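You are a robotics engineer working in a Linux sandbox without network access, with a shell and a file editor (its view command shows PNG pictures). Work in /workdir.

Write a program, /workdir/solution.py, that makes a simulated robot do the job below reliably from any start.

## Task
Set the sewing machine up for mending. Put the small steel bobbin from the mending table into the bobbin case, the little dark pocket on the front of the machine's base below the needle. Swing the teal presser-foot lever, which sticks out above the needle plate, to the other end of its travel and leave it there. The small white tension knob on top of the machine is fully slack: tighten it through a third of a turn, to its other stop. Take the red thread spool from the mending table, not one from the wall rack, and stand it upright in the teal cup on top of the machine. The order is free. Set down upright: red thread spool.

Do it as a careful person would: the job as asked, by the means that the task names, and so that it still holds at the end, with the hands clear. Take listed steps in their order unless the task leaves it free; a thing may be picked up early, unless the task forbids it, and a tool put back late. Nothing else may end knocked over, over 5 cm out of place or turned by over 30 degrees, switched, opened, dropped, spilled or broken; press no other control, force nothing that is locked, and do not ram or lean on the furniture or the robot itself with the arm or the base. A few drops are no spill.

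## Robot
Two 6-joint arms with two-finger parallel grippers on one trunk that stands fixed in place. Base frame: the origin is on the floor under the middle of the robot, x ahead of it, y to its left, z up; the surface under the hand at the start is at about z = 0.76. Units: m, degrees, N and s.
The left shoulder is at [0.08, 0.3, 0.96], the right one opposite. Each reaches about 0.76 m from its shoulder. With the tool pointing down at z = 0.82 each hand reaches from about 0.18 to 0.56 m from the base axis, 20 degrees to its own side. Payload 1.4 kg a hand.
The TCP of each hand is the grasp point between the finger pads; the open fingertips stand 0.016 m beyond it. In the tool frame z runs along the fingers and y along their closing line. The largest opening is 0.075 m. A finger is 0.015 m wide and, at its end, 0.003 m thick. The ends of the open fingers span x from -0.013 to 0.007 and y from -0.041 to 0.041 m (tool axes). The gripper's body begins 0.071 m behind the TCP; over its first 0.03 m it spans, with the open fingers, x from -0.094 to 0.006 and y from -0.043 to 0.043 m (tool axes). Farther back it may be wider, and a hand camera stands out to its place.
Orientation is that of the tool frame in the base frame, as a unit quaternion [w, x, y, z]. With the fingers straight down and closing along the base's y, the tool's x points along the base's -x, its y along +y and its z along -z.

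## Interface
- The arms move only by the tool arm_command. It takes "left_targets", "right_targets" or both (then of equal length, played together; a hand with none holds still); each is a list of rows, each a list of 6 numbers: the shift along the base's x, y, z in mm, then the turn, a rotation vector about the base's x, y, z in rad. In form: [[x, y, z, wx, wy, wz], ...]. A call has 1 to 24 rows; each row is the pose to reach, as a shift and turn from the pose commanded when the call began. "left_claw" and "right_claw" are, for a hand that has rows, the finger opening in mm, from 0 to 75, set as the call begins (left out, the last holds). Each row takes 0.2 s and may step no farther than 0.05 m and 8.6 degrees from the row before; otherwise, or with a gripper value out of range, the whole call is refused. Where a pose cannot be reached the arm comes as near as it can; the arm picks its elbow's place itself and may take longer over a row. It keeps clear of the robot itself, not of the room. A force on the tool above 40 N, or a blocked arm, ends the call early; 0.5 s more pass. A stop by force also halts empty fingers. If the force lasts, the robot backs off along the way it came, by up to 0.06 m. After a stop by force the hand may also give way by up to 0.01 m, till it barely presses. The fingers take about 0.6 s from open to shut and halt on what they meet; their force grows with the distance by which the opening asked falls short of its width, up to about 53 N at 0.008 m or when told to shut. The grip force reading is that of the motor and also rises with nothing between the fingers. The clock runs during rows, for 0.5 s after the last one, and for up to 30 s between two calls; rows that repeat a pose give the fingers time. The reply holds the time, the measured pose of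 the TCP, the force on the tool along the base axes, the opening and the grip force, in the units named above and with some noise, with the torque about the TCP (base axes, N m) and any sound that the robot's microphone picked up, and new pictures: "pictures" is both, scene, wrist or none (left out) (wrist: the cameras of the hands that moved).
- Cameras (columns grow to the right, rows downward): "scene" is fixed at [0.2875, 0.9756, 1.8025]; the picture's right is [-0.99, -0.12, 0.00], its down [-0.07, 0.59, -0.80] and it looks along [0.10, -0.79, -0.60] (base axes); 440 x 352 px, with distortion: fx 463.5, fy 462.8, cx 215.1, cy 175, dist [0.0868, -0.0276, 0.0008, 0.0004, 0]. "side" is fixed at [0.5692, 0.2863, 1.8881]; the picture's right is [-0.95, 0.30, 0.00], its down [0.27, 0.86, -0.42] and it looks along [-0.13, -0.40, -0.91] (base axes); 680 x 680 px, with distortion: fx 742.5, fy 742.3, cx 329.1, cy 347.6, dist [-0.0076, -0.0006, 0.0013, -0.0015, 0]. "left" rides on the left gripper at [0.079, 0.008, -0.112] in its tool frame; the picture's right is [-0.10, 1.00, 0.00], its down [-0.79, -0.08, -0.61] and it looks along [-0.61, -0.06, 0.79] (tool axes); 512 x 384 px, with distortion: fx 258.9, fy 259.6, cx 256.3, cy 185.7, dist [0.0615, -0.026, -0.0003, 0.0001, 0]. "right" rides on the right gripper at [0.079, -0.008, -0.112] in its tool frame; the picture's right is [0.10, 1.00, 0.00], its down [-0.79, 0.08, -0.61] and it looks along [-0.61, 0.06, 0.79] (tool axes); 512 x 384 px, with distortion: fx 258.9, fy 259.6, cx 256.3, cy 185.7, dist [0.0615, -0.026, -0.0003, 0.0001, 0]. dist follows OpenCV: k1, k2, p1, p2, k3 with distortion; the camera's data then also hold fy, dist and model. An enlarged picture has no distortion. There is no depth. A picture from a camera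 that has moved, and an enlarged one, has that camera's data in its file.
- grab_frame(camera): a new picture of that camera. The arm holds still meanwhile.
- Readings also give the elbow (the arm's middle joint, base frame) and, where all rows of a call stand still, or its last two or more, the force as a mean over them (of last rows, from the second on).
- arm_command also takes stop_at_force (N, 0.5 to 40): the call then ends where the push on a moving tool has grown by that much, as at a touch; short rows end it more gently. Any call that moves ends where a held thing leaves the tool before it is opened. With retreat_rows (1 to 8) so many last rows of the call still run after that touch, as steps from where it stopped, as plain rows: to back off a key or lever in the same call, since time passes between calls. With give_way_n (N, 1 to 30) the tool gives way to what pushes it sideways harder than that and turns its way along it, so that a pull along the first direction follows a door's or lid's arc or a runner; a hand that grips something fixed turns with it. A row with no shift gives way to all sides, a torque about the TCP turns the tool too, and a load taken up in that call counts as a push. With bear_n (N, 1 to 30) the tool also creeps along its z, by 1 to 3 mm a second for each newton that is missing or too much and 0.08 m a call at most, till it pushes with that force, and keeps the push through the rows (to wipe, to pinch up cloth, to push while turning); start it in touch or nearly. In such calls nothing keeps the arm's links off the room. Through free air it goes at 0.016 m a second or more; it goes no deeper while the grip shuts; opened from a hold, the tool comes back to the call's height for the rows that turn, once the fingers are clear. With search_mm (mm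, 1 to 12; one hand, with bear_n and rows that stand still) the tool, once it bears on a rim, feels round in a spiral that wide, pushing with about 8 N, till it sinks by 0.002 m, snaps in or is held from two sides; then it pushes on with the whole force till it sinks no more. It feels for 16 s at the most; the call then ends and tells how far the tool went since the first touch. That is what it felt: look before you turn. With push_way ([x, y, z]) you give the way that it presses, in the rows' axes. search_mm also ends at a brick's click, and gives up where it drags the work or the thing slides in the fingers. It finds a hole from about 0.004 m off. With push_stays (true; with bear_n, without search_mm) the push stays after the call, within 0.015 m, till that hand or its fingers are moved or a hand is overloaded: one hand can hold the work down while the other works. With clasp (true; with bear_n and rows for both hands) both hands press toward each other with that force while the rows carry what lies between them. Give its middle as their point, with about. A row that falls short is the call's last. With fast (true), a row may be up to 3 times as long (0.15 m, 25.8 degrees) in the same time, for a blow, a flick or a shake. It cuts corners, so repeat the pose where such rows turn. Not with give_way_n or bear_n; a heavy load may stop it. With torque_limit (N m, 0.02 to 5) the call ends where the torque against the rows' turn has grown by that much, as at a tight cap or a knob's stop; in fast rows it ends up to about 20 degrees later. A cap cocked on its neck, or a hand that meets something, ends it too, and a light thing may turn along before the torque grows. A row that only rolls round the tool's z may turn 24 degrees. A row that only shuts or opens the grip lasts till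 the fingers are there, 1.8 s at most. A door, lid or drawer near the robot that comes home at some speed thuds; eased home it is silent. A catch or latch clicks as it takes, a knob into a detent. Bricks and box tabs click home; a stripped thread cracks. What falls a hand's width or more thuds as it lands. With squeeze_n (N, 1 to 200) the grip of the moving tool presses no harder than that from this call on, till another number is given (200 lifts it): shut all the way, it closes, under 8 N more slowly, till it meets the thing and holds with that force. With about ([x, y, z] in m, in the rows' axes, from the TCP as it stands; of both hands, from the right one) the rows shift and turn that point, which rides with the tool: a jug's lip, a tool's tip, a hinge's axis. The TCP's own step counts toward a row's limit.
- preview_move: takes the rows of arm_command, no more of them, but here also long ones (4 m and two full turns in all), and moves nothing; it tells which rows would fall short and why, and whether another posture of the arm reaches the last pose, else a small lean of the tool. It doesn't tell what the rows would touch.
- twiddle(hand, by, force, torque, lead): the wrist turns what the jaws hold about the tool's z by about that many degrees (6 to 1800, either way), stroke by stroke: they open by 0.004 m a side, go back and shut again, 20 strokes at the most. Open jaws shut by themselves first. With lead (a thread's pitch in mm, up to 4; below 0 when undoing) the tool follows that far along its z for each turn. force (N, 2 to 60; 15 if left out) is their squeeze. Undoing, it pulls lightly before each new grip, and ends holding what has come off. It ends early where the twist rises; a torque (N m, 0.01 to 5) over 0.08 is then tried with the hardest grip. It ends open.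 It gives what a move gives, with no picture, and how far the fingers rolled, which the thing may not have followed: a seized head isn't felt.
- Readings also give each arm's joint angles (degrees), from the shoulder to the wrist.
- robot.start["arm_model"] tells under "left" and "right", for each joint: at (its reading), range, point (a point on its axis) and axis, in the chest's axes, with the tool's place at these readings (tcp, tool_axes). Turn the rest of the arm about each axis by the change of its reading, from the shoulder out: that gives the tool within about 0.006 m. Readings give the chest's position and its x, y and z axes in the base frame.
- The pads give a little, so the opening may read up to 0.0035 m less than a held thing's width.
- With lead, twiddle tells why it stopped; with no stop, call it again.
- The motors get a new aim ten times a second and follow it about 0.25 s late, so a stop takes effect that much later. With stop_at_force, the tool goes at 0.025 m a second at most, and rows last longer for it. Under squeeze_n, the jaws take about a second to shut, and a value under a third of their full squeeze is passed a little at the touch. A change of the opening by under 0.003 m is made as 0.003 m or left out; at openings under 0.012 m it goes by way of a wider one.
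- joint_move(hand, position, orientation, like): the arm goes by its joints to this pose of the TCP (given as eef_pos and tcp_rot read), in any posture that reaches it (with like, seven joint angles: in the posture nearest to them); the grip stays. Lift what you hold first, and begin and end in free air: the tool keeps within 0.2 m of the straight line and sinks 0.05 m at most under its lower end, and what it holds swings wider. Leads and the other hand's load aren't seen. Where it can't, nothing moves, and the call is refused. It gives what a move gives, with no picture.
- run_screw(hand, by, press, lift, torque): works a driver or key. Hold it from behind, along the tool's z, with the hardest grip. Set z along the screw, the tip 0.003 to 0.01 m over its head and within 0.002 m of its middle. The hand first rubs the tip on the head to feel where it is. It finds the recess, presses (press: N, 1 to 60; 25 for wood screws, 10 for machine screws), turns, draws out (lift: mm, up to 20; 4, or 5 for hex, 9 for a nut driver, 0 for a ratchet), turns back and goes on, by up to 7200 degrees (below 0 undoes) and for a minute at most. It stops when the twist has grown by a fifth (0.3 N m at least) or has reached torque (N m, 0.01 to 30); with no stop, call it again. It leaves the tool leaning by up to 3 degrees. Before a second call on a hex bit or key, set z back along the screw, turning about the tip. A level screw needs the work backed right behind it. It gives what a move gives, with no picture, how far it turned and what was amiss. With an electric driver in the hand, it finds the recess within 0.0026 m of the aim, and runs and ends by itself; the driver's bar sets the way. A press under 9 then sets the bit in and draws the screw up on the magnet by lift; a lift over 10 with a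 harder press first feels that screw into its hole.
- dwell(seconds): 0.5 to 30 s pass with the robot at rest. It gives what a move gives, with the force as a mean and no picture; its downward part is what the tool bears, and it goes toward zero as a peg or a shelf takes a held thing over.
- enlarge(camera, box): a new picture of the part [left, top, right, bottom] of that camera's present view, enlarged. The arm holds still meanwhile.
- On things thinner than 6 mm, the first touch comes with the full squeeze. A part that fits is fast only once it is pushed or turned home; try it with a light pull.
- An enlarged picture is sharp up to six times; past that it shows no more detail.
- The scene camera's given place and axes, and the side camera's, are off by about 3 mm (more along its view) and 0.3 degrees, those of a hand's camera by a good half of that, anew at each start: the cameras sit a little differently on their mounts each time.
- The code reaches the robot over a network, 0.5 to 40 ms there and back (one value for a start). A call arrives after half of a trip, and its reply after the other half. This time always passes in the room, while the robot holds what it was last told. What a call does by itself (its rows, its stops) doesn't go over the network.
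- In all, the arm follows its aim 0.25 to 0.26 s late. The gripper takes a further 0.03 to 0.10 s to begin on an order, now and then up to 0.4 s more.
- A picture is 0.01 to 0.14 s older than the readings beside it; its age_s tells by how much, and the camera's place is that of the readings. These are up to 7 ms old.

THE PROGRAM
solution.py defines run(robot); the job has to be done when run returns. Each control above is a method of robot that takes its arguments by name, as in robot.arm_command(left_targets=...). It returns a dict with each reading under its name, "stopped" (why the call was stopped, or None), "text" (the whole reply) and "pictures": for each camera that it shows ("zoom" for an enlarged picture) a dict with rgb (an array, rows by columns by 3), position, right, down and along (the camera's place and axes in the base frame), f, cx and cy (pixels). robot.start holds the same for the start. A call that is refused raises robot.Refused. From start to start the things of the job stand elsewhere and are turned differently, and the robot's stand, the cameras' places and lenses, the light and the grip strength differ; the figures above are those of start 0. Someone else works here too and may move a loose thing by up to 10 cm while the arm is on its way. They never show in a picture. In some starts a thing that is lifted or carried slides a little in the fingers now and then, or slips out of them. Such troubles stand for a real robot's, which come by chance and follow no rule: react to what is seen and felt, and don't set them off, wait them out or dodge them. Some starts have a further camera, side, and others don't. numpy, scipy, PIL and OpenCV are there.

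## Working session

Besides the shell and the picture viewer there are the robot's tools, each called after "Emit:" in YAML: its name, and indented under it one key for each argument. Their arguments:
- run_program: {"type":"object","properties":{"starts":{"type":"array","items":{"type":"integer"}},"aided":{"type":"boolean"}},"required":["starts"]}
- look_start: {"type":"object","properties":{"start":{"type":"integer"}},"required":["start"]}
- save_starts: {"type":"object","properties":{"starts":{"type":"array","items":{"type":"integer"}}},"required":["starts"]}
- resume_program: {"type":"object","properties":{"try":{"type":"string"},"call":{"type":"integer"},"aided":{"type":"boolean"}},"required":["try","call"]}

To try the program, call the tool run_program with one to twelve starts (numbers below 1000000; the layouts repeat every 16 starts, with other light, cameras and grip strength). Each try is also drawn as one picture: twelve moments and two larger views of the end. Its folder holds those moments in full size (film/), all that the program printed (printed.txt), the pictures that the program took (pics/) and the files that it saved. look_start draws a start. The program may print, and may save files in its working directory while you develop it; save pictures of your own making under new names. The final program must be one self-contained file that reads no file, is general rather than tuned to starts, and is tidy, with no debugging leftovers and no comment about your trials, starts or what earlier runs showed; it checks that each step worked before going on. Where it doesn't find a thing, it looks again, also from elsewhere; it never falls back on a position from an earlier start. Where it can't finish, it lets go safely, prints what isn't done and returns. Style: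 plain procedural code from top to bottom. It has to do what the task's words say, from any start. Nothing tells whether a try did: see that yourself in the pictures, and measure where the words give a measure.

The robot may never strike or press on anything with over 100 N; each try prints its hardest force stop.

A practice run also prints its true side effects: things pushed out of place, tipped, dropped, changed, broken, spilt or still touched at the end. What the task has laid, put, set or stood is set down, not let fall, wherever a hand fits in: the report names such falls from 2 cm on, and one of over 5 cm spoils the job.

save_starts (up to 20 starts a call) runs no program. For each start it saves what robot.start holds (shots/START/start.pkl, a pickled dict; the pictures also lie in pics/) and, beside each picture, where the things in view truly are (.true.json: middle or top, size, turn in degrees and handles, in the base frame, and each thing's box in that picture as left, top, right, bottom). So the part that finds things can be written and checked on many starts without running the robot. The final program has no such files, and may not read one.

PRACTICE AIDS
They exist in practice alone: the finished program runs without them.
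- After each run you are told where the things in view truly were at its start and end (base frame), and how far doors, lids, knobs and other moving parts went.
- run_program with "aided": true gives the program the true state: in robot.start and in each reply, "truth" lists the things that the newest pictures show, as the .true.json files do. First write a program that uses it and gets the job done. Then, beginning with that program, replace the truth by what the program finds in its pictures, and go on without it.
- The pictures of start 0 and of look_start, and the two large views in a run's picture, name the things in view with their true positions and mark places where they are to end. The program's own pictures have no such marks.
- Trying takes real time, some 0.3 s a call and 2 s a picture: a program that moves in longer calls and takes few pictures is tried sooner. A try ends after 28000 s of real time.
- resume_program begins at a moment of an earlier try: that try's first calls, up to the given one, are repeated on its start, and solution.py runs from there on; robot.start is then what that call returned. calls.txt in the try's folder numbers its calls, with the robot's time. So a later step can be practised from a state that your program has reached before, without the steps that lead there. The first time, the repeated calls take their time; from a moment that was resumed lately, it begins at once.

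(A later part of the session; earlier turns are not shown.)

```bash
cd /workdir && ls && ls runs | tail -15 && grep -n lever runs/022_start111/debug.txt | head -60
```

```text
builds
exp
pics
runs
shots
solution.py
src
start0
tmp
tools
021_start12
021_start2
021_start4
022_start100
022_start101
022_start102
022_start103
022_start104
022_start105
022_start106
022_start107
022_start108
022_start109
022_start110
022_start111
32:122   lever [-0.1  0.  -0.  -0. ] 16 0.5
33:130   lever [35.   0.1 -0.1 -0. ] 19 0.44
34:137   lever [35.1  0.1 -0.2 -0. ] 19 0.44
35:142   lever [35.3  0.1 -0.2 -0. ] 19 0.44
36:142 Trouble: the lever did not go to its end
37:150   lever [35.2  0.1 -0.2 -0. ] 19 0.44
38:155   lever [34.4  0.  -0.3 -0. ] 19 0.44
39:162   lever [35.2  0.  -0.2  0. ] 19 0.44
40:169   lever [35.2  0.  -0.3 -0. ] 19 0.44
41:169 Trouble: the lever did not go to its end
76:227   lever [35.2  0.  -0.4  0. ] 19 0.44
77:234   lever [35.1  0.  -0.3 -0. ] 19 0.44
78:239   lever [35.2  0.  -0.3 -0. ] 19 0.44
79:246   lever [35.3  0.  -0.3 -0. ] 20 0.47
80:246 Trouble: the lever did not go to its end
81:254   lever [35.2  0.1 -0.2  0. ] 20 0.47
82:261   lever [35.2  0.  -0.3 -0. ] 19 0.44
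83:266   lever [35.2  0.  -0.3 -0.1] 19 0.44
84:272   lever [35.2 -0.1 -0.6 -0.1] 19 0.44
85:272 Trouble: the lever did not go to its end
86:277 Not done: presser-foot lever
```

```bash
cd /workdir && wc -l src/*.py && cat src/a_geometry.py src/b_vision.py
```

```text
  170 src/a_geometry.py
  208 src/b_vision.py
  163 src/c_arm.py
  145 src/d_motion.py
  122 src/e_table.py
  194 src/f_job.py
  354 src/g_things.py
 1356 total
"""Set the sewing machine up for mending.

All places are given in the machine's frame, in metres: the origin is on the table under the
middle of the machine's base, x points from its front to its back, y to its needle end, z up.
The arms' readings are some way off, so each hand camera keeps matching the machine's outline
and from that tells where its hand truly is.
"""
from types import SimpleNamespace as Record

import cv2
import numpy as np
from scipy.spatial import ConvexHull
from scipy.spatial.transform import Rotation


class Trouble(Exception):
    """A step cannot go on as planned."""


# ---------------------------------------------------------------- geometry

UP = np.array([0.0, 0.0, 1.0])
inverse = np.linalg.inv
length = np.linalg.norm


def frame(position=(0, 0, 0), turn=(0, 0, 0)):
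    pose = np.eye(4)
    pose[:3, :3] = cv2.Rodrigues(np.array(turn, float))[0]
    pose[:3, 3] = position
    return pose


def apply(pose, points):
    return np.asarray(points) @ pose[:3, :3].T + pose[:3, 3]


def difference(goal, pose):
    """Shift and rotation vector that lead from pose to goal."""
    turn = Rotation.from_matrix(goal[:3, :3] @ pose[:3, :3].T).as_rotvec()
    return np.r_[goal[:3, 3] - pose[:3, 3], turn]


def shifted(pose, shift, turn=(0, 0, 0)):
    result = frame(turn=turn) @ pose
    result[:3, 3] = pose[:3, 3] + shift
    return result


def hand_pose(place, yaw, tilt, point=(0, 0, 0)):
    """Tool pose with level jaws that brings a point of the tool to a place.

    The fingers point down at tilt 0 and level at tilt 90, towards the heading yaw (degrees).
    """
    pose = frame(place, np.radians(yaw) * UP) @ frame(turn=(0, np.radians(180 - tilt), 0))
    return pose @ frame(-np.array(point))


def rounded(x0, x1, y0, y1, radius=0.0):
    """Corner points of a rounded rectangle."""
    centres = [(x1 - radius, y1 - radius), (x0 + radius, y1 - radius),
               (x0 + radius, y0 + radius), (x1 - radius, y0 + radius)]
    angles = np.linspace(0, np.pi / 2, 7 if radius else 1)
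    return np.array([(x + radius * np.cos(a + k * np.pi / 2), y + radius * np.sin(a + k * np.pi / 2))
                     for k, (x, y) in enumerate(centres) for a in angles])


def circle(x, y, radius):
    angles = np.arange(28) * np.pi / 14
    return np.c_[x + radius * np.cos(angles), y + radius * np.sin(angles)]


def solid(axis, *sections):
    """Corner points in metres of a convex body, from (level, section) pairs in millimetres."""
    return np.vstack([np.insert(section, axis, level, axis=1) for level, section in sections]) / 1000


def prism(axis, low, high, section):
    return solid(axis, (low, section), (high, section))


def faces(bodies):
    return [ConvexHull(body).equations for body in bodies]


# ---------------------------------------------------------------- the things of the job
# A shape is a convex body and the colour channel in which it stands out from what is around it.

TABLE_HEIGHT = 0.76
ROBOT_STAND = np.array([[-0.2, -0.46, 0.7], [0.165, 0.46, 0.9]])
KNOB = np.array([0.010, 0.060, 0.290])
KNOB_HEIGHT = 0.024
CUP_FLOOR = np.array([0.020, -0.090, 0.294])
CUP_DEPTH = 0.018
CASE_FLOOR = np.array([-0.105, 0.146, 0.034])
CASE_DEPTH = 0.013
LEVER_PIVOT = np.array([0.0, 0.102, 0.188])
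LEVER_LENGTH = 0.080
LEVER_TRAVEL = 35.0
POINTER_SLACK, POINTER_TIGHT = 60.0, -60.0

CASE = prism(2, 32.3, 45.6, rounded(-121.3, -88.7, 130.3, 161.6, 8.5))
MACHINE = [
    ("any", CASE),
    ("dark", solid(2, (45.9, rounded(-118.7, -91.3, 131.8, 160.1, 7.5)))),
    ("teal", solid(0, (-48.1, rounded(-50, 160, 236, 262)))),
    ("teal", solid(2, (290.5, rounded(3.3, 36.7, -106.7, -73.3, 10.5)),
                   (296.5, rounded(-0.55, 40.55, -110.55, -69.45, 14.4)),
                   (311.6, rounded(-0.55, 40.55, -110.55, -69.45, 14.4)))),
    ("teal", prism(0, -60, -70, circle(-125, 140, 19.4))),
    ("teal", solid(1, (-195, circle(10, 240, 39.3)), (-209, circle(10, 240, 39.3)),
                   (-214.8, circle(10, 240, 33.4)))),
    ("red", solid(0, (-92.8, rounded(-158.4, -141.6, 24.4, 47.9)))),
    ("green", prism(0, -46.2, -42.6, rounded(137.5, 158.5, 172.5, 187.5, 2))),
    ("dark", solid(2, (70.5, rounded(-49.7, 40.5, 99.8, 185)))),
    ("plain", solid(2, (1.7, rounded(-90, 90, -195, 195, 24.5)), (62, rounded(-90, 90, -195, 195, 24.5)),
                    (70, rounded(-85.5, 85.5, -190.5, 190.5, 20)))),
    ("seam", np.array([[-0.0904, -0.165, 0.0139], [-0.0904, 0.165, 0.0139]])),
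]
MACHINE_BOXES = [prism(2, 4, 68, rounded(-86, 86, -188, 188)), prism(2, 60, 205, rounded(-55, 65, -180, -70)),
                 prism(2, 205, 281, rounded(-45, 60, -175, 165)), prism(2, 205, 289, rounded(-37, 55, -175, 160)),
                 prism(2, 160, 205, rounded(-38, 55, 118, 168))]
MACHINE_BLOCKS = faces(MACHINE_BOXES)
FITTINGS = [CASE, prism(2, 135, 195, rounded(-92, 0, 90, 114)), prism(2, 118, 162, rounded(-72, -50, -147, -103))]
PADDLE = [("teal", prism(2, -3.4, 3.4, rounded(-91.7, -68.6, -9.4, 9.4, 3)))]


def disc(channel, low, high, radius):
    return channel, prism(2, low, high, circle(0, 0, radius))


SPOOL_BODY = [disc("red", 5.1, 50.7, 13.5), disc("any", 50.7, 55.2, 14.75), disc("any", 0.5, 5.1, 14.75)]
BOBBIN_BODY = [disc("any", 10.6, 11.7, 10.17), disc("any", 1.1, 10.6, 8.98), disc("any", 0, 1.1, 10.17)]
BOBBIN_FACES = [disc(channel, level, level + 0.05, radius)
                for level in (11.65, 0) for channel, radius in (("any", 10.17), ("dark", 2.8))]
TIP = (0.006, 0, 0.016)
HAND_CAMERA = solid(0, (-10, rounded(-15, 15, -170, -140)), (95, rounded(-22, 22, -140, -100)))

# spot: height and radius of the thing's coloured part; axle: height of its axis when it lies;
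# table_tilt: the most tilt of the hand at which the hand's camera stays off the table;
# rights_from: the most lean from which the thing comes to stand by itself.
SPOOL = Record(name="red spool", colour="red", height=0.055, radius=0.015, axle=0.0143, spot=(0.025, 0.013),
               shapes=SPOOL_BODY, blocks=faces(body for _, body in SPOOL_BODY),
               grip_height=0.040, grip_point=(0, 0, 0.003), opening=0.060, widths=(0.020, 0.060),
               table_tilt=62, rights_from=22, floor=CUP_FLOOR, depth=CUP_DEPTH, seated_shapes=SPOOL_BODY[:2],
               holder=faces([prism(2, -4, 20, rounded(-20, 20, -20, 20))]))
BOBBIN = Record(name="bobbin", colour="grey", height=0.0117, radius=0.0103, axle=0.009, spot=(0.012, 0.0103),
                shapes=BOBBIN_BODY + BOBBIN_FACES, blocks=faces(body for _, body in BOBBIN_BODY),
                grip_height=0.005, grip_point=TIP, opening=0.045, widths=(0.006, 0.023),
                table_tilt=48, rights_from=45, floor=CASE_FLOOR, depth=CASE_DEPTH, seated_shapes=BOBBIN_FACES[:2],
                holder=[])


def bulk(thing, margin):
    """The hull of a loose thing with a margin round it."""
    return prism(2, -1000 * margin, 1000 * (thing.height + margin), circle(0, 0, 1000 * (thing.radius + margin)))


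def finger_tips(gap):
    """The ends of both fingers in the tool frame."""
    tip = solid(2, (16, rounded(-5, 6, 0, 2.5)), (-8, rounded(-25, 6, 1.5, 6.5)))
    return [("dark", (tip + [0, gap / 2, 0]) * [1, side, 1]) for side in (-1, 1)]


def gripper_bodies(gap):
    """Generous hulls of the fingers and the palm in the tool frame."""
    finger = solid(2, (18, rounded(-7, 7, -1.2, 4)), (-8, rounded(-27, 8, 0, 8)),
                   (-58, rounded(-90, 8, 2, 34)), (-68, rounded(-90, 8, 2, 34)))
    palm = prism(2, -60, -75, rounded(-90, 12, -60, 60))
    return [(finger + [0, gap / 2, 0]) * [1, side, 1] for side in (-1, 1)] + [palm]


# ---------------------------------------------------------------- pictures and outline matching

RANDOM = np.random.default_rng(0)


def project(picture, points):
    """Pixels of points that are given in the camera's frame."""
    return points[..., :2] / np.maximum(points[..., 2:], 1e-3) * picture.focal + picture.centre


def sample(image, pixels):
    pixels = np.atleast_2d(pixels[..., 0]), np.atleast_2d(pixels[..., 1])
    return cv2.remap(image, pixels[0].astype("f4"), pixels[1].astype("f4"), cv2.INTER_LINEAR,
                     borderMode=cv2.BORDER_REPLICATE)


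def colour_channels(rgb):
    image = cv2.GaussianBlur(rgb.astype("f4"), (0, 0), 0.8)
    some = image[::4, ::4].reshape(-1, 3)
    neutral = (some.mean(1) > 90) & (np.ptp(some, axis=1) < 0.22 * some.mean(1))
    white = np.median(some[neutral], 0) if neutral.mean() > 0.03 else np.full(3, 160.0)
    red, green, blue = cv2.split(image * (160 / white).astype("f4"))
    light = (red + green + blue) / 3
    return {"teal": np.clip(np.minimum((green + blue) / 2 - red, 2 * (green - red)), 0, None),
            "red": np.clip(red - green - 1.3 * np.abs(green - blue), 0, None),
            "green": 1.5 * np.clip(green - np.maximum(red, blue), 0, None),
            "plain": -np.abs((green + blue) / 2 - red),
            "dark": -light, "seam": light, "any": cv2.merge([light, red - blue])}


def prepare(raw):
    """An undistorted picture with its camera's data; blind marks pixels that are not to be used."""
    rgb = raw["rgb"]
    height, width = rgb.shape[:2]
    focal, centre = np.array([raw["f"], raw.get("fy", raw["f"])]), np.array([raw["cx"], raw["cy"]])
    blind = np.zeros((height, width), "f4")
    if raw.get("dist") is not None:
        lens = np.array([[focal[0], 0, centre[0]], [0, focal[1], centre[1]], [0, 0, 1]])
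        u, v = cv2.initUndistortRectifyMap(lens, np.array(raw["dist"], float), None, lens,
                                           (width, height), cv2.CV_32FC1)
        rgb = cv2.remap(rgb, u, v, cv2.INTER_CUBIC, borderMode=cv2.BORDER_REPLICATE)
        blind[(u < 1) | (v < 1) | (u > width - 2) | (v > height - 2)] = 1
    blind[[0, 1, -2, -1], :] = blind[:, [0, 1, -2, -1]] = 1
    pose = frame(raw["position"])
    pose[:3, :3] = Rotation.from_matrix(np.c_[raw["right"], raw["down"], raw["along"]]).as_matrix()
    return Record(rgb=rgb, focal=focal, centre=centre, pose=pose, blind=blind,
                  channels=colour_channels(rgb))


def cover(picture, view, bodies, margin=0):
    """The pixels that convex bodies cover; view leads from their frame to the camera's."""
    mask = np.zeros(picture.blind.shape, "u1")
    for body in bodies:
        points = apply(view, body)
        if (points[:, 2] > 0.01).sum() > 2:
            pixels = np.clip(project(picture, points[points[:, 2] > 0.01]), -9000, 9000)
            cv2.fillConvexPoly(mask, cv2.convexHull(pixels.round().astype("i4")), 1)
    return cv2.dilate(mask, np.ones((2 * margin + 1,) * 2, "u1")).astype("f4")


def blinded(picture, mask):
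    return Record(**dict(vars(picture), blind=np.maximum(picture.blind, mask)))


def behind_blocks(eye, points, blocks):
    """Which points are hidden from the eye by convex blocks that are given by their faces."""
    hidden = np.zeros(len(points), bool)
    for planes in blocks:
        slopes = (eye - points) @ planes[:, :3].T + 1e-12
        cuts = -(points @ planes[:, :3].T + planes[:, 3] + 0.0002) / slopes
        hidden |= np.where(slopes < 0, cuts, 0).max(1).clip(0) < np.where(slopes > 0, cuts, 1).min(1).clip(None, 1)
    return hidden


def outline(picture, view, shapes, blocks, spacing=6.0, border=0):
    """Points along the shapes' silhouettes: (channel, points, outward normals in the picture).

    Flat shapes that are seen edge-on and thin end faces that are turned away are left out.
    """
    eye = inverse(view)[:3, 3]
    size = np.array(picture.blind.shape[::-1])
    result = []
    for channel, body in shapes:
        towards = np.clip(eye, body.min(0), body.max(0)) - eye
        flat = np.ptp(body, axis=0) == 0
        if length(towards) < 0.005 or (flat.sum() == 1 and abs(towards[flat][0]) < 0.2 * length(towards)):
            continue
        if 0 < np.ptp(body[:, 2]) < 0.0001 and behind_blocks(eye, body.mean(0)[None], blocks)[0]:
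            continue
        ring = body
        if len(body) > 2:
            across = np.linalg.svd(towards[None])[2][1]
            axes = np.array([across, np.cross(towards / length(towards), across)])
            seen = (body - eye) @ axes.T / ((body - eye) @ towards)[:, None]
            hull = cv2.convexHull((seen * 100).astype("f4"), returnPoints=False)[:, 0]
            ring = body[np.r_[hull, hull[0]]]
        run = np.r_[0, np.cumsum(length(np.diff(ring, axis=0), axis=1))]
        along = np.linspace(0, run[-1], 500)
        points = np.array([np.interp(along, run, column) for column in ring.T]).T
        in_camera = apply(view, points)
        pixels = project(picture, in_camera)
        steps = np.diff(pixels, axis=0)
        usable = (in_camera[1:, 2] > 0.03) & (np.abs(pixels[1:] - size / 2) < size / 2 + border).all(1)
        usable &= ~behind_blocks(eye, points[1:], blocks)
        if not border:
            usable &= sample(picture.blind, pixels[1:])[0] == 0
        travelled = np.cumsum(length(steps, axis=1) * usable)
        chosen = np.flatnonzero(np.diff(travelled // np.clip(travelled[-1] / 16, 2.0, spacing))) + 1
        if len(chosen):
            normals = steps[chosen][:, ::-1] * [1, -1] / length(steps[chosen], axis=1)[:, None]
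            result.append((channel, (points[chosen] + points[chosen + 1]) / 2, normals))
    return result


def contrast(fall):
    """A channel's fall across an edge; a channel of two layers counts a change either way."""
    return length(fall, axis=2) if fall.ndim == 3 else fall


def find_edges(picture, channel, pixels, normals, reach):
    """The best edge within reach along each normal, and whether it is a clear one."""
    offsets = np.arange(-reach - 2, reach + 2.01, 0.5)
    lines = pixels[:, None] + offsets[None, :, None] * normals[:, None]
    aside = normals[:, None, ::-1] * [1.5, -1.5]
    profile = sum(sample(picture.channels[channel], lines + k * aside) for k in (-1, 0, 1)) / 3
    if channel == "seam":
        strength, least = np.minimum(profile[:, :-6], profile[:, 6:]) - profile[:, 3:-3], 3
    else:
        strength, least = contrast(profile[:, :-6] - profile[:, 6:]), 8
    offsets = offsets[3:-3]
    best = np.argmax((strength * (1 - 0.4 * (offsets / reach) ** 2))[:, 1:-1], 1) + 1
    for _ in range(3):
        before, peak, after = (strength[np.arange(len(best)), best + k] for k in (-1, 0, 1))
        best = np.clip(best + (after > peak) - (before > peak), 1, len(offsets) - 2)
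    before, peak, after = (strength[np.arange(len(best)), best + k] for k in (-1, 0, 1))
    fine = np.clip((before - after) / np.minimum(before - 2 * peak + after, -1e-6), -1, 1) / 4
    found = pixels + (offsets[best] + fine)[:, None] * normals
    clear = (peak > least) & (peak >= before) & (peak >= after) & (sample(picture.blind, found)[0] == 0)
    return found, clear


def twists(view_of, values):
    """How the shapes shift and turn in their own frame with each of the values."""
    back = inverse(view_of(values))
    return np.array([difference(back @ view_of(values + 1e-5 * unit), np.eye(4)) / 1e-5
                     for unit in np.eye(len(values))]).T


def search_widely(picture, shapes, blocks, view_of, mean, covariance, tries):
    """Likely values, found by scoring random guesses against ever less blurred edges."""
    view = view_of(mean)
    parts = outline(picture, view, [s for s in shapes if s[0] != "seam"], blocks, 10.0, 80)
    root = np.linalg.cholesky(covariance)
    twist = twists(view_of, mean) @ root
    basis = np.linalg.svd(twist, full_matrices=False)[2]
    guesses = RANDOM.standard_normal((tries, len(basis))) * 1.2
    for blur, spread in ((7, 0.25), (4, 0.1), (2, 0.04), (1.2, 0.0)):
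        moves = guesses @ basis @ twist.T
        turns = view[:3, :3] @ Rotation.from_rotvec(moves[:, 3:]).as_matrix()
        shifts = apply(view, moves[:, :3])
        score, slopes = -0.3 * (guesses ** 2).sum(1), {}
        for channel, points, normals in parts:
            if channel not in slopes:
                soft = cv2.GaussianBlur(picture.channels[channel], (0, 0), blur)
                slopes[channel] = [cv2.Sobel(soft, -1, *way) * blur / 96 for way in ((1, 0), (0, 1))]
            pixels = project(picture, points @ turns.transpose(0, 2, 1) + shifts[:, None])
            fall = -sum(np.einsum("gp...,p->gp...", sample(slope, pixels), n) for slope, n in zip(slopes[channel], normals.T))
            seen = np.clip(contrast(fall), 0, 1) * (1 - sample(picture.blind, pixels))
            score += seen.sum(1) * (1.0 if channel in ("teal", "red", "green") else 0.4)
        best = guesses[np.argsort(-score)[:60]]
        guesses = np.vstack([best, np.repeat(best, 40, 0) + spread * RANDOM.standard_normal((2400, len(basis)))])
    return mean + root @ (best[0] @ basis)


def match(picture, shapes, blocks, view_of, mean, covariance, tries=0, reach=8):
    """Update a belief about some values so that the shapes, seen by view_of(values), fit the picture.

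    The result tells how many outline points lie on an edge (hits) and which share of all they are.
    """
    values = search_widely(picture, shapes, blocks, view_of, mean, covariance, tries) if tries else mean
    twist = twists(view_of, values)
    prior = information = inverse(covariance)
    hits = total = 0
    for reach in (reach, 0.6 * reach + 1, 3.0, 3.0):
        view = view_of(values)
        parts = outline(picture, view, shapes, blocks)
        if not parts:
            break
        edges = [find_edges(picture, channel, project(picture, apply(view, points)), normals, reach)
                 for channel, points, normals in parts]
        points, normals = (np.vstack([part[k] for part in parts]) for k in (1, 2))
        found, clear = (np.concatenate([edge[k] for edge in edges]) for k in (0, 1))
        for _ in range(4):
            view = view_of(values)
            seen = apply(view, points)
            miss = ((found - project(picture, seen)) * normals).sum(1)
            scale = picture.focal[0] / np.maximum(seen[:, 2], 0.02)
            slope = np.c_[normals, -(normals * seen[:, :2]).sum(1) / seen[:, 2]] * scale[:, None]
            slope = slope @ view[:3, :3]
            jacobian = np.c_[slope, np.cross(points, slope)] @ twist
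            weight = clear / (1 + (3 * miss / reach) ** 2) ** 2 / (0.8 + (0.0004 * scale) ** 2)
            information = prior + jacobian.T @ (jacobian * weight[:, None])
            values = values + np.linalg.solve(information, jacobian.T @ (weight * miss) - prior @ (values - mean))
        hits, total = (clear & (np.abs(miss) < 1.0 + 0.0002 * scale)).sum(), len(miss)
    return Record(values=values, covariance=inverse(information), hits=hits, share=hits / max(total, 1),
                  surprise=np.sqrt((values - mean) @ prior @ (values - mean)))
```

```bash
cd /workdir && cat src/c_arm.py src/d_motion.py
```

```text
# ---------------------------------------------------------------- where an arm truly is
# An arm's belief holds the errors of its readings: joint offsets, flex under the arm's weight,
# the place of its base, its camera's mount, and a play in the joints that changes as it moves.

OFFSET, FLEX, BASE, MOUNT, PLAY = slice(0, 6), slice(6, 12), slice(12, 15), slice(15, 21), slice(21, 27)
THING = slice(27, 30)
PLAY_SPREAD = np.radians([0.2, 0.1, 0.15, 0.2, 0.2, 0.15])
LINK_MASSES = np.array([1.4, 1.0, 0.45, 0.35, 0.6])
FRICTION_LAG = np.radians([0.22, 0.65, 0.5, 0.45, 0.35, 0.3])


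def chain(arm, angles):
    """The tool's pose and the joints' points and axes, in the base frame."""
    pose, points, axes = np.eye(4), [], []
    for point, axis, turn in zip(arm.points, arm.axes, angles - arm.rest):
        points.append(apply(pose, point))
        axes.append(pose[:3, :3] @ axis)
        step = frame(turn=axis * turn)
        step[:3, 3] = point - step[:3, :3] @ point
        pose = pose @ step
    return pose @ arm.tool, np.array(points), np.array(axes)


def tool_jacobian(arm, angles):
    pose, points, axes = chain(arm, angles)
    return np.vstack([np.cross(axes, pose[:3, 3] - points).T, axes.T])


def base_pose(arm, angles, belief):
    """Where the tool truly is in the base frame when the joints read these angles."""
    tool, points, axes = chain(arm, angles)
    centres = np.array([(points[1] + points[2]) / 2, (points[2] + points[3]) / 2, points[4], points[5],
                        apply(tool, (-0.04, 0, -0.085))])
    carried = np.triu(np.ones((6, 5)), -1) * LINK_MASSES
    levers = carried @ centres - carried.sum(1)[:, None] * points
    torques = 9.81 * (levers[:, 0] * axes[:, 1] - levers[:, 1] * axes[:, 0])
    errors = belief[OFFSET] + belief[PLAY] + belief[FLEX] * torques
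    return frame(belief[BASE]) @ chain(arm, angles + errors)[0]


def tool_pose(arm, belief=None):
    """Where the tool truly is in the machine's frame."""
    return inverse(arm.machine) @ base_pose(arm, arm.angles, arm.belief if belief is None else belief)


def solve(arm, pose_of, goal, angles):
    """Joint angles near the given ones at which pose_of gives the goal, or None."""
    for _ in range(40):
        miss = difference(goal, pose_of(angles))
        if length(miss) < 2e-5:
            return angles
        step = np.linalg.lstsq(tool_jacobian(arm, angles), miss, rcond=1e-3)[0]
        angles = angles + step / max(1, np.abs(step).max() / 0.3)
    return None


def posture(arm, goal, angles=None):
    """The readings at which the tool is at a goal in the machine's frame; None if out of easy reach."""
    angles = solve(arm, lambda q: base_pose(arm, q, arm.belief), arm.machine @ goal,
                   arm.angles if angles is None else angles)
    low, high = np.minimum(arm.limits[:, 0], arm.angles - 0.005), np.maximum(arm.limits[:, 1], arm.angles + 0.005)
    return None if angles is None or (angles < low).any() or (angles > high).any() else angles


def take_readings(arm, reply):
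    w, x, y, z = reply[arm.side + "_tcp_rot"]
    arm.read_pose = frame(reply[arm.side + "_eef_pos"], Rotation.from_quat([x, y, z, w]).as_rotvec())
    arm.gap = reply[arm.side + "_finger_gap"]
    coarse = np.radians(reply[arm.side + "_joint angles"])[arm.joints]
    fine = solve(arm, lambda q: chain(arm, q)[0], arm.read_pose, coarse)
    angles = coarse if fine is None else fine
    keep = np.ones(len(arm.belief))
    keep[PLAY] = 0.97 * np.exp(-np.abs(angles - arm.angles).max() / np.radians(12))
    arm.angles, arm.belief, arm.covariance = angles, arm.belief * keep, arm.covariance * np.outer(keep, keep)
    arm.covariance[PLAY, PLAY] += np.diag((1 - keep[PLAY] ** 2) * PLAY_SPREAD ** 2)


def new_arm(robot, side, machine):
    start, model = robot.start, robot.start["arm_model"][side]
    chest = frame(start["chest position"], Rotation.from_matrix(np.transpose(start["chest axes"])).as_rotvec())
    joints = np.flatnonzero(length(model["axis"], axis=1) > 0.5)
    axes = np.array(model["axis"])[joints] @ chest[:3, :3].T
    limits = np.radians(np.array(model["range"])[joints] + [4, -4])
    limits[2, 0] = np.radians(26)
    belief = np.zeros(30)
    belief[OFFSET], belief[FLEX] = np.radians([[0, -2, 0.8, 0, 0, 0], [0, 0.07, 0.14, 0.42, 0, 0]])
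    spread = np.r_[np.radians([1.2, 1.2, 1.2, 4, 2.5, 3, 0.01, 0.04, 0.06, 0.15, 0.3, 0.3]), [0.006] * 3,
                   0.0015, 0.0015, 0.0025, [0.003] * 3, PLAY_SPREAD, [1] * 3]
    arm = Record(robot=robot, side=side, machine=machine, joints=joints, limits=limits,
                 points=apply(chest, np.array(model["point"])[joints]), axes=axes / length(axes, axis=1)[:, None],
                 rest=np.radians(model["at"])[joints], angles=np.radians(model["at"])[joints],
                 tool=chest @ frame(model["tcp"], Rotation.from_matrix(np.transpose(model["tool_axes"])).as_rotvec()),
                 belief=belief, covariance=np.diag(spread ** 2), lag=np.array([-FRICTION_LAG, FRICTION_LAG]),
                 way=np.zeros(6), lead=np.zeros(6), was_stopped=False, load=None, obstacles=[], other=None)
    take_readings(arm, start)
    arm.command = arm.read_pose
    arm.rest_pose = shifted(arm.read_pose, (-0.05, 0, 0.1), (0, -0.35, 0))
    # In the arm's first pose the place of the TCP is read about right, whatever the offsets are.
    arm.belief[BASE] = difference(arm.read_pose, base_pose(arm, arm.angles, arm.belief))[:3]
    coupling = np.eye(30)
    coupling[BASE, OFFSET] = -tool_jacobian(arm, arm.angles)[:3]
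    arm.covariance = coupling @ arm.covariance @ coupling.T
    return arm


def camera_view(arm, picture, belief):
    """The transform from the machine's frame to that of the hand's camera."""
    return inverse(tool_pose(arm, belief) @ camera_mount(arm, picture, belief))


def camera_mount(arm, picture, belief):
    return inverse(arm.read_pose) @ picture.pose @ frame(belief[MOUNT][:3], belief[MOUNT][3:])


def without_gripper(arm, picture, more=()):
    bodies = gripper_bodies(arm.gap) + list(more)
    return blinded(picture, cover(picture, inverse(camera_mount(arm, picture, arm.belief)), bodies, 1))


def find_fingers(arm, picture):
    """Learn from the open fingers' outline how the camera sits on the hand."""
    fit = match(picture, finger_tips(arm.gap), [], lambda belief: inverse(camera_mount(arm, picture, belief)),
                arm.belief, arm.covariance)
    if fit.hits >= 14 and fit.surprise < 5:
        arm.belief, arm.covariance = fit.values, fit.covariance


def find_machine(arm, picture, tries=0):
    """Learn from the machine's outline where the hand is; tells whether it was seen clearly."""
    held = [apply(arm.load.pose, bulk(arm.load.thing, 0.003))] if arm.load else []
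    fit = match(without_gripper(arm, picture, held), MACHINE, MACHINE_BLOCKS,
                lambda belief: camera_view(arm, picture, belief), arm.belief, arm.covariance, tries)
    clear = fit.hits >= (60 if tries else 15) and fit.share > (0.4 if tries else 0.3) and fit.surprise < 6
    if clear:
        arm.belief, arm.covariance = fit.values, fit.covariance
    return clear


def find_load(arm, picture):
    """Learn from its outline how the held thing sits between the fingers, even if it has slid."""
    thing, view = arm.load.thing, inverse(camera_mount(arm, picture, arm.belief))
    picture = without_gripper(arm, picture) if thing is SPOOL else picture

    grip = apply(arm.load.pose, thing.grip_height * UP)

    def pose_of(values):
        return frame(grip + values[:3], values[3:]) @ frame(-grip) @ arm.load.pose

    def fit_within(shift, turn, tries):
        return match(picture, thing.shapes, thing.blocks, lambda values: view @ pose_of(values), np.zeros(6),
                     np.diag([shift, 0.001, shift, 0.015, turn, 0.015]) ** 2, tries, 6)

    fit = fit_within(0.0015, 0.02, 2000)
    print("    load fit", fit.values * [1000, 1000, 1000, 57, 57, 57], fit.hits, round(fit.share, 2), round(fit.surprise, 1))
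    if fit.share < 0.75:
        wide = fit_within(0.005, 0.15, 12000)
        print("    load fit wide", wide.values * [1000, 1000, 1000, 57, 57, 57], wide.hits, round(wide.share, 2), round(wide.surprise, 1))
        fit = wide if wide.share > fit.share + 0.1 else fit
    arm.load.seen = fit.share > 0.5 and fit.hits >= 15
    if arm.load.seen:
        arm.load.pose = pose_of(fit.values)


# ---------------------------------------------------------------- moving and looking

def play(arm, commands, **options):
    """Send tool poses to the arm as rows."""
    for first in range(0, len(commands), 24):
        part = commands[first:first + 24]
        rows = [(difference(pose, arm.command) * np.repeat([1000, 1], 3)).tolist() for pose in part]
        reply = arm.robot.arm_command(**{arm.side + "_targets": rows}, **options)
        take_readings(arm, reply)
        arm.command = part[-1]
        if reply["stopped"]:
            arm.command, arm.was_stopped = chain(arm, arm.angles + arm.lead)[0], True
            raise Trouble(f"the {arm.side} arm was stopped: {reply['stopped']}")


def renew_command(arm):
    """After a stop the commanded pose is only roughly known, so give the arm a definite one, in free air."""
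    x, y, z, w = Rotation.from_matrix(arm.command[:3, :3]).as_quat()
    like = np.zeros(7)
    like[arm.joints] = np.degrees(arm.angles)
    take_readings(arm, arm.robot.joint_move(hand=arm.side, position=arm.command[:3, 3].tolist(),
                                            orientation=[w, x, y, z], like=like.tolist()))
    arm.was_stopped = False


def follow(arm, postures, free=True):
    """Lead the joints through postures, each commanded ahead by what its friction holds it back.

    A joint that goes on the same way keeps its present lead; one that turns back gets the usual one.
    """
    path = np.array([arm.angles] + postures)
    way, commands = arm.way.copy(), []
    for row in range(1, len(path)):
        for joint, ahead in enumerate((path[row:] - path[row - 1]).T):
            moving = ahead[np.abs(ahead) > np.radians(0.1)]
            way[joint] = np.sign(moving[0]) if len(moving) else way[joint]
        usual = (arm.lag[0] * (1 - way) + arm.lag[1] * (1 + way)) / 2
        lead = np.where(way == arm.way, arm.lead, usual)
        commands.append(chain(arm, path[row] + lead)[0])
    arm.way, arm.lead = way, usual
    play(arm, commands + commands[-1:])
    if free:
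        unusual = np.clip(lead + path[-1] - arm.angles - usual, -0.012, 0.012)
        arm.lead = usual + unusual
        for joint in np.flatnonzero(way * (arm.angles - path[max(0, len(path) - 5)]) > 0.025):
            arm.lag[int(way[joint] > 0), joint] += 0.3 * unusual[joint]


def way_points(start, goal, step):
    """Poses along the straight line from start to goal, about a step apart."""
    change = difference(goal, start)
    count = int(max(length(change[:3]), 0.25 * length(change[3:])) / step) + 1
    return [shifted(start, change[:3] * part, change[3:] * part) for part in np.arange(1, count + 1) / count]


def plan(arm, goals, step=0.025):
    """The postures along straight lines through the goals, or None if one is out of reach."""
    postures = [arm.angles]
    for start, goal in zip([tool_pose(arm)] + goals, goals):
        for pose in way_points(start, goal, step):
            postures.append(posture(arm, pose, postures[-1]))
            if postures[-1] is None:
                return None
    return postures[1:]


def move(arm, *goals, step=0.025, free=True):
    postures = plan(arm, list(goals), step)
    if postures is None:
        raise Trouble(f"the {arm.side} arm does not reach")
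    follow(arm, postures, free)


def travel(arm, goal):
    """Go to a goal through free air: straight if the arm can, else by turning its joints evenly."""
    end = posture(arm, goal, arm.rest)
    if plan(arm, [goal]) is None and end is not None:
        count = int(np.abs(end - arm.angles).sum() / np.radians(4)) + 2
        follow(arm, list(np.linspace(arm.angles, end, count)[1:]))
    else:
        move(arm, goal)


def settle(arm, goal, point=(0, 0, 0), tolerance=0.001, axes=(1, 1, 1)):
    """Bring a point of the tool to where the goal has it, mostly by the light joints of the wrist."""
    for _ in range(6):
        pose = tool_pose(arm)
        miss = np.r_[(apply(goal, point) - apply(pose, point)) * axes, difference(goal, pose)[3:]]
        if length(miss[:3]) < tolerance:
            break
        jacobian = np.kron(np.eye(2), arm.machine[:3, :3].T) @ tool_jacobian(arm, arm.angles)
        jacobian[:3] += np.cross(jacobian[3:].T, pose[:3, :3] @ point).T
        weights = np.r_[axes, 0.02, 0.02, 0.02]
        effort = np.diag([0.04, 0.12, 0.08, 0.01, 0.01, 0.03])
        change = np.linalg.lstsq(np.vstack([jacobian * weights[:, None], effort]),
                                 np.r_[miss * weights, np.zeros(6)], rcond=None)[0]
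        follow(arm, [arm.angles + change * part for part in (0.5, 1)])


def set_grip(arm, opening, squeeze=200):
    """Open or shut the fingers (metres) while the arm holds still; gives the gap they come to."""
    play(arm, [arm.command] * 7, squeeze_n=squeeze, **{arm.side + "_claw": 1000 * opening})
    return arm.gap


def snapshot(robot, camera):
    return prepare(robot.grab_frame(camera=camera)["pictures"][camera])


def close_up(robot, camera, picture, point, radius):
    """An enlargement round a point that is given in the frame of the picture's camera."""
    size = np.array(picture.blind.shape[::-1])
    half = size / size[1] * np.clip(radius * picture.focal[0] / max(point[2], 0.02), size[1] / 10, size[1] / 2.2)
    middle = np.clip(project(picture, point), half, size - half)
    box = np.r_[middle - half, middle + half].round().astype(int).tolist()
    return prepare(robot.enlarge(camera=camera, box=box)["pictures"]["zoom"])


def look(arm, tries=0):
    """Take a picture with the hand's camera and learn from the machine in it where the hand is."""
    picture = snapshot(arm.robot, arm.side)
    picture.placed = find_machine(arm, picture, tries)
    return picture


def look_closer(arm, picture, place, radius):
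    point = apply(camera_view(arm, picture, arm.belief), place)
    closer = close_up(arm.robot, arm.side, picture, point, radius)
    closer.placed = find_machine(arm, closer)
    return closer


def fixed_cameras(robot):
    return [camera for camera in ("side", "scene") if camera in robot.start["pictures"]]


def view_from(arm, camera):
    """A new picture from the hand's or a fixed camera, and the transform from the machine's frame to its own."""
    if camera == arm.side:
        picture = look(arm)
        return picture, camera_view(arm, picture, arm.belief)
    picture = snapshot(arm.robot, camera)
    return picture, inverse(picture.pose) @ arm.machine
```

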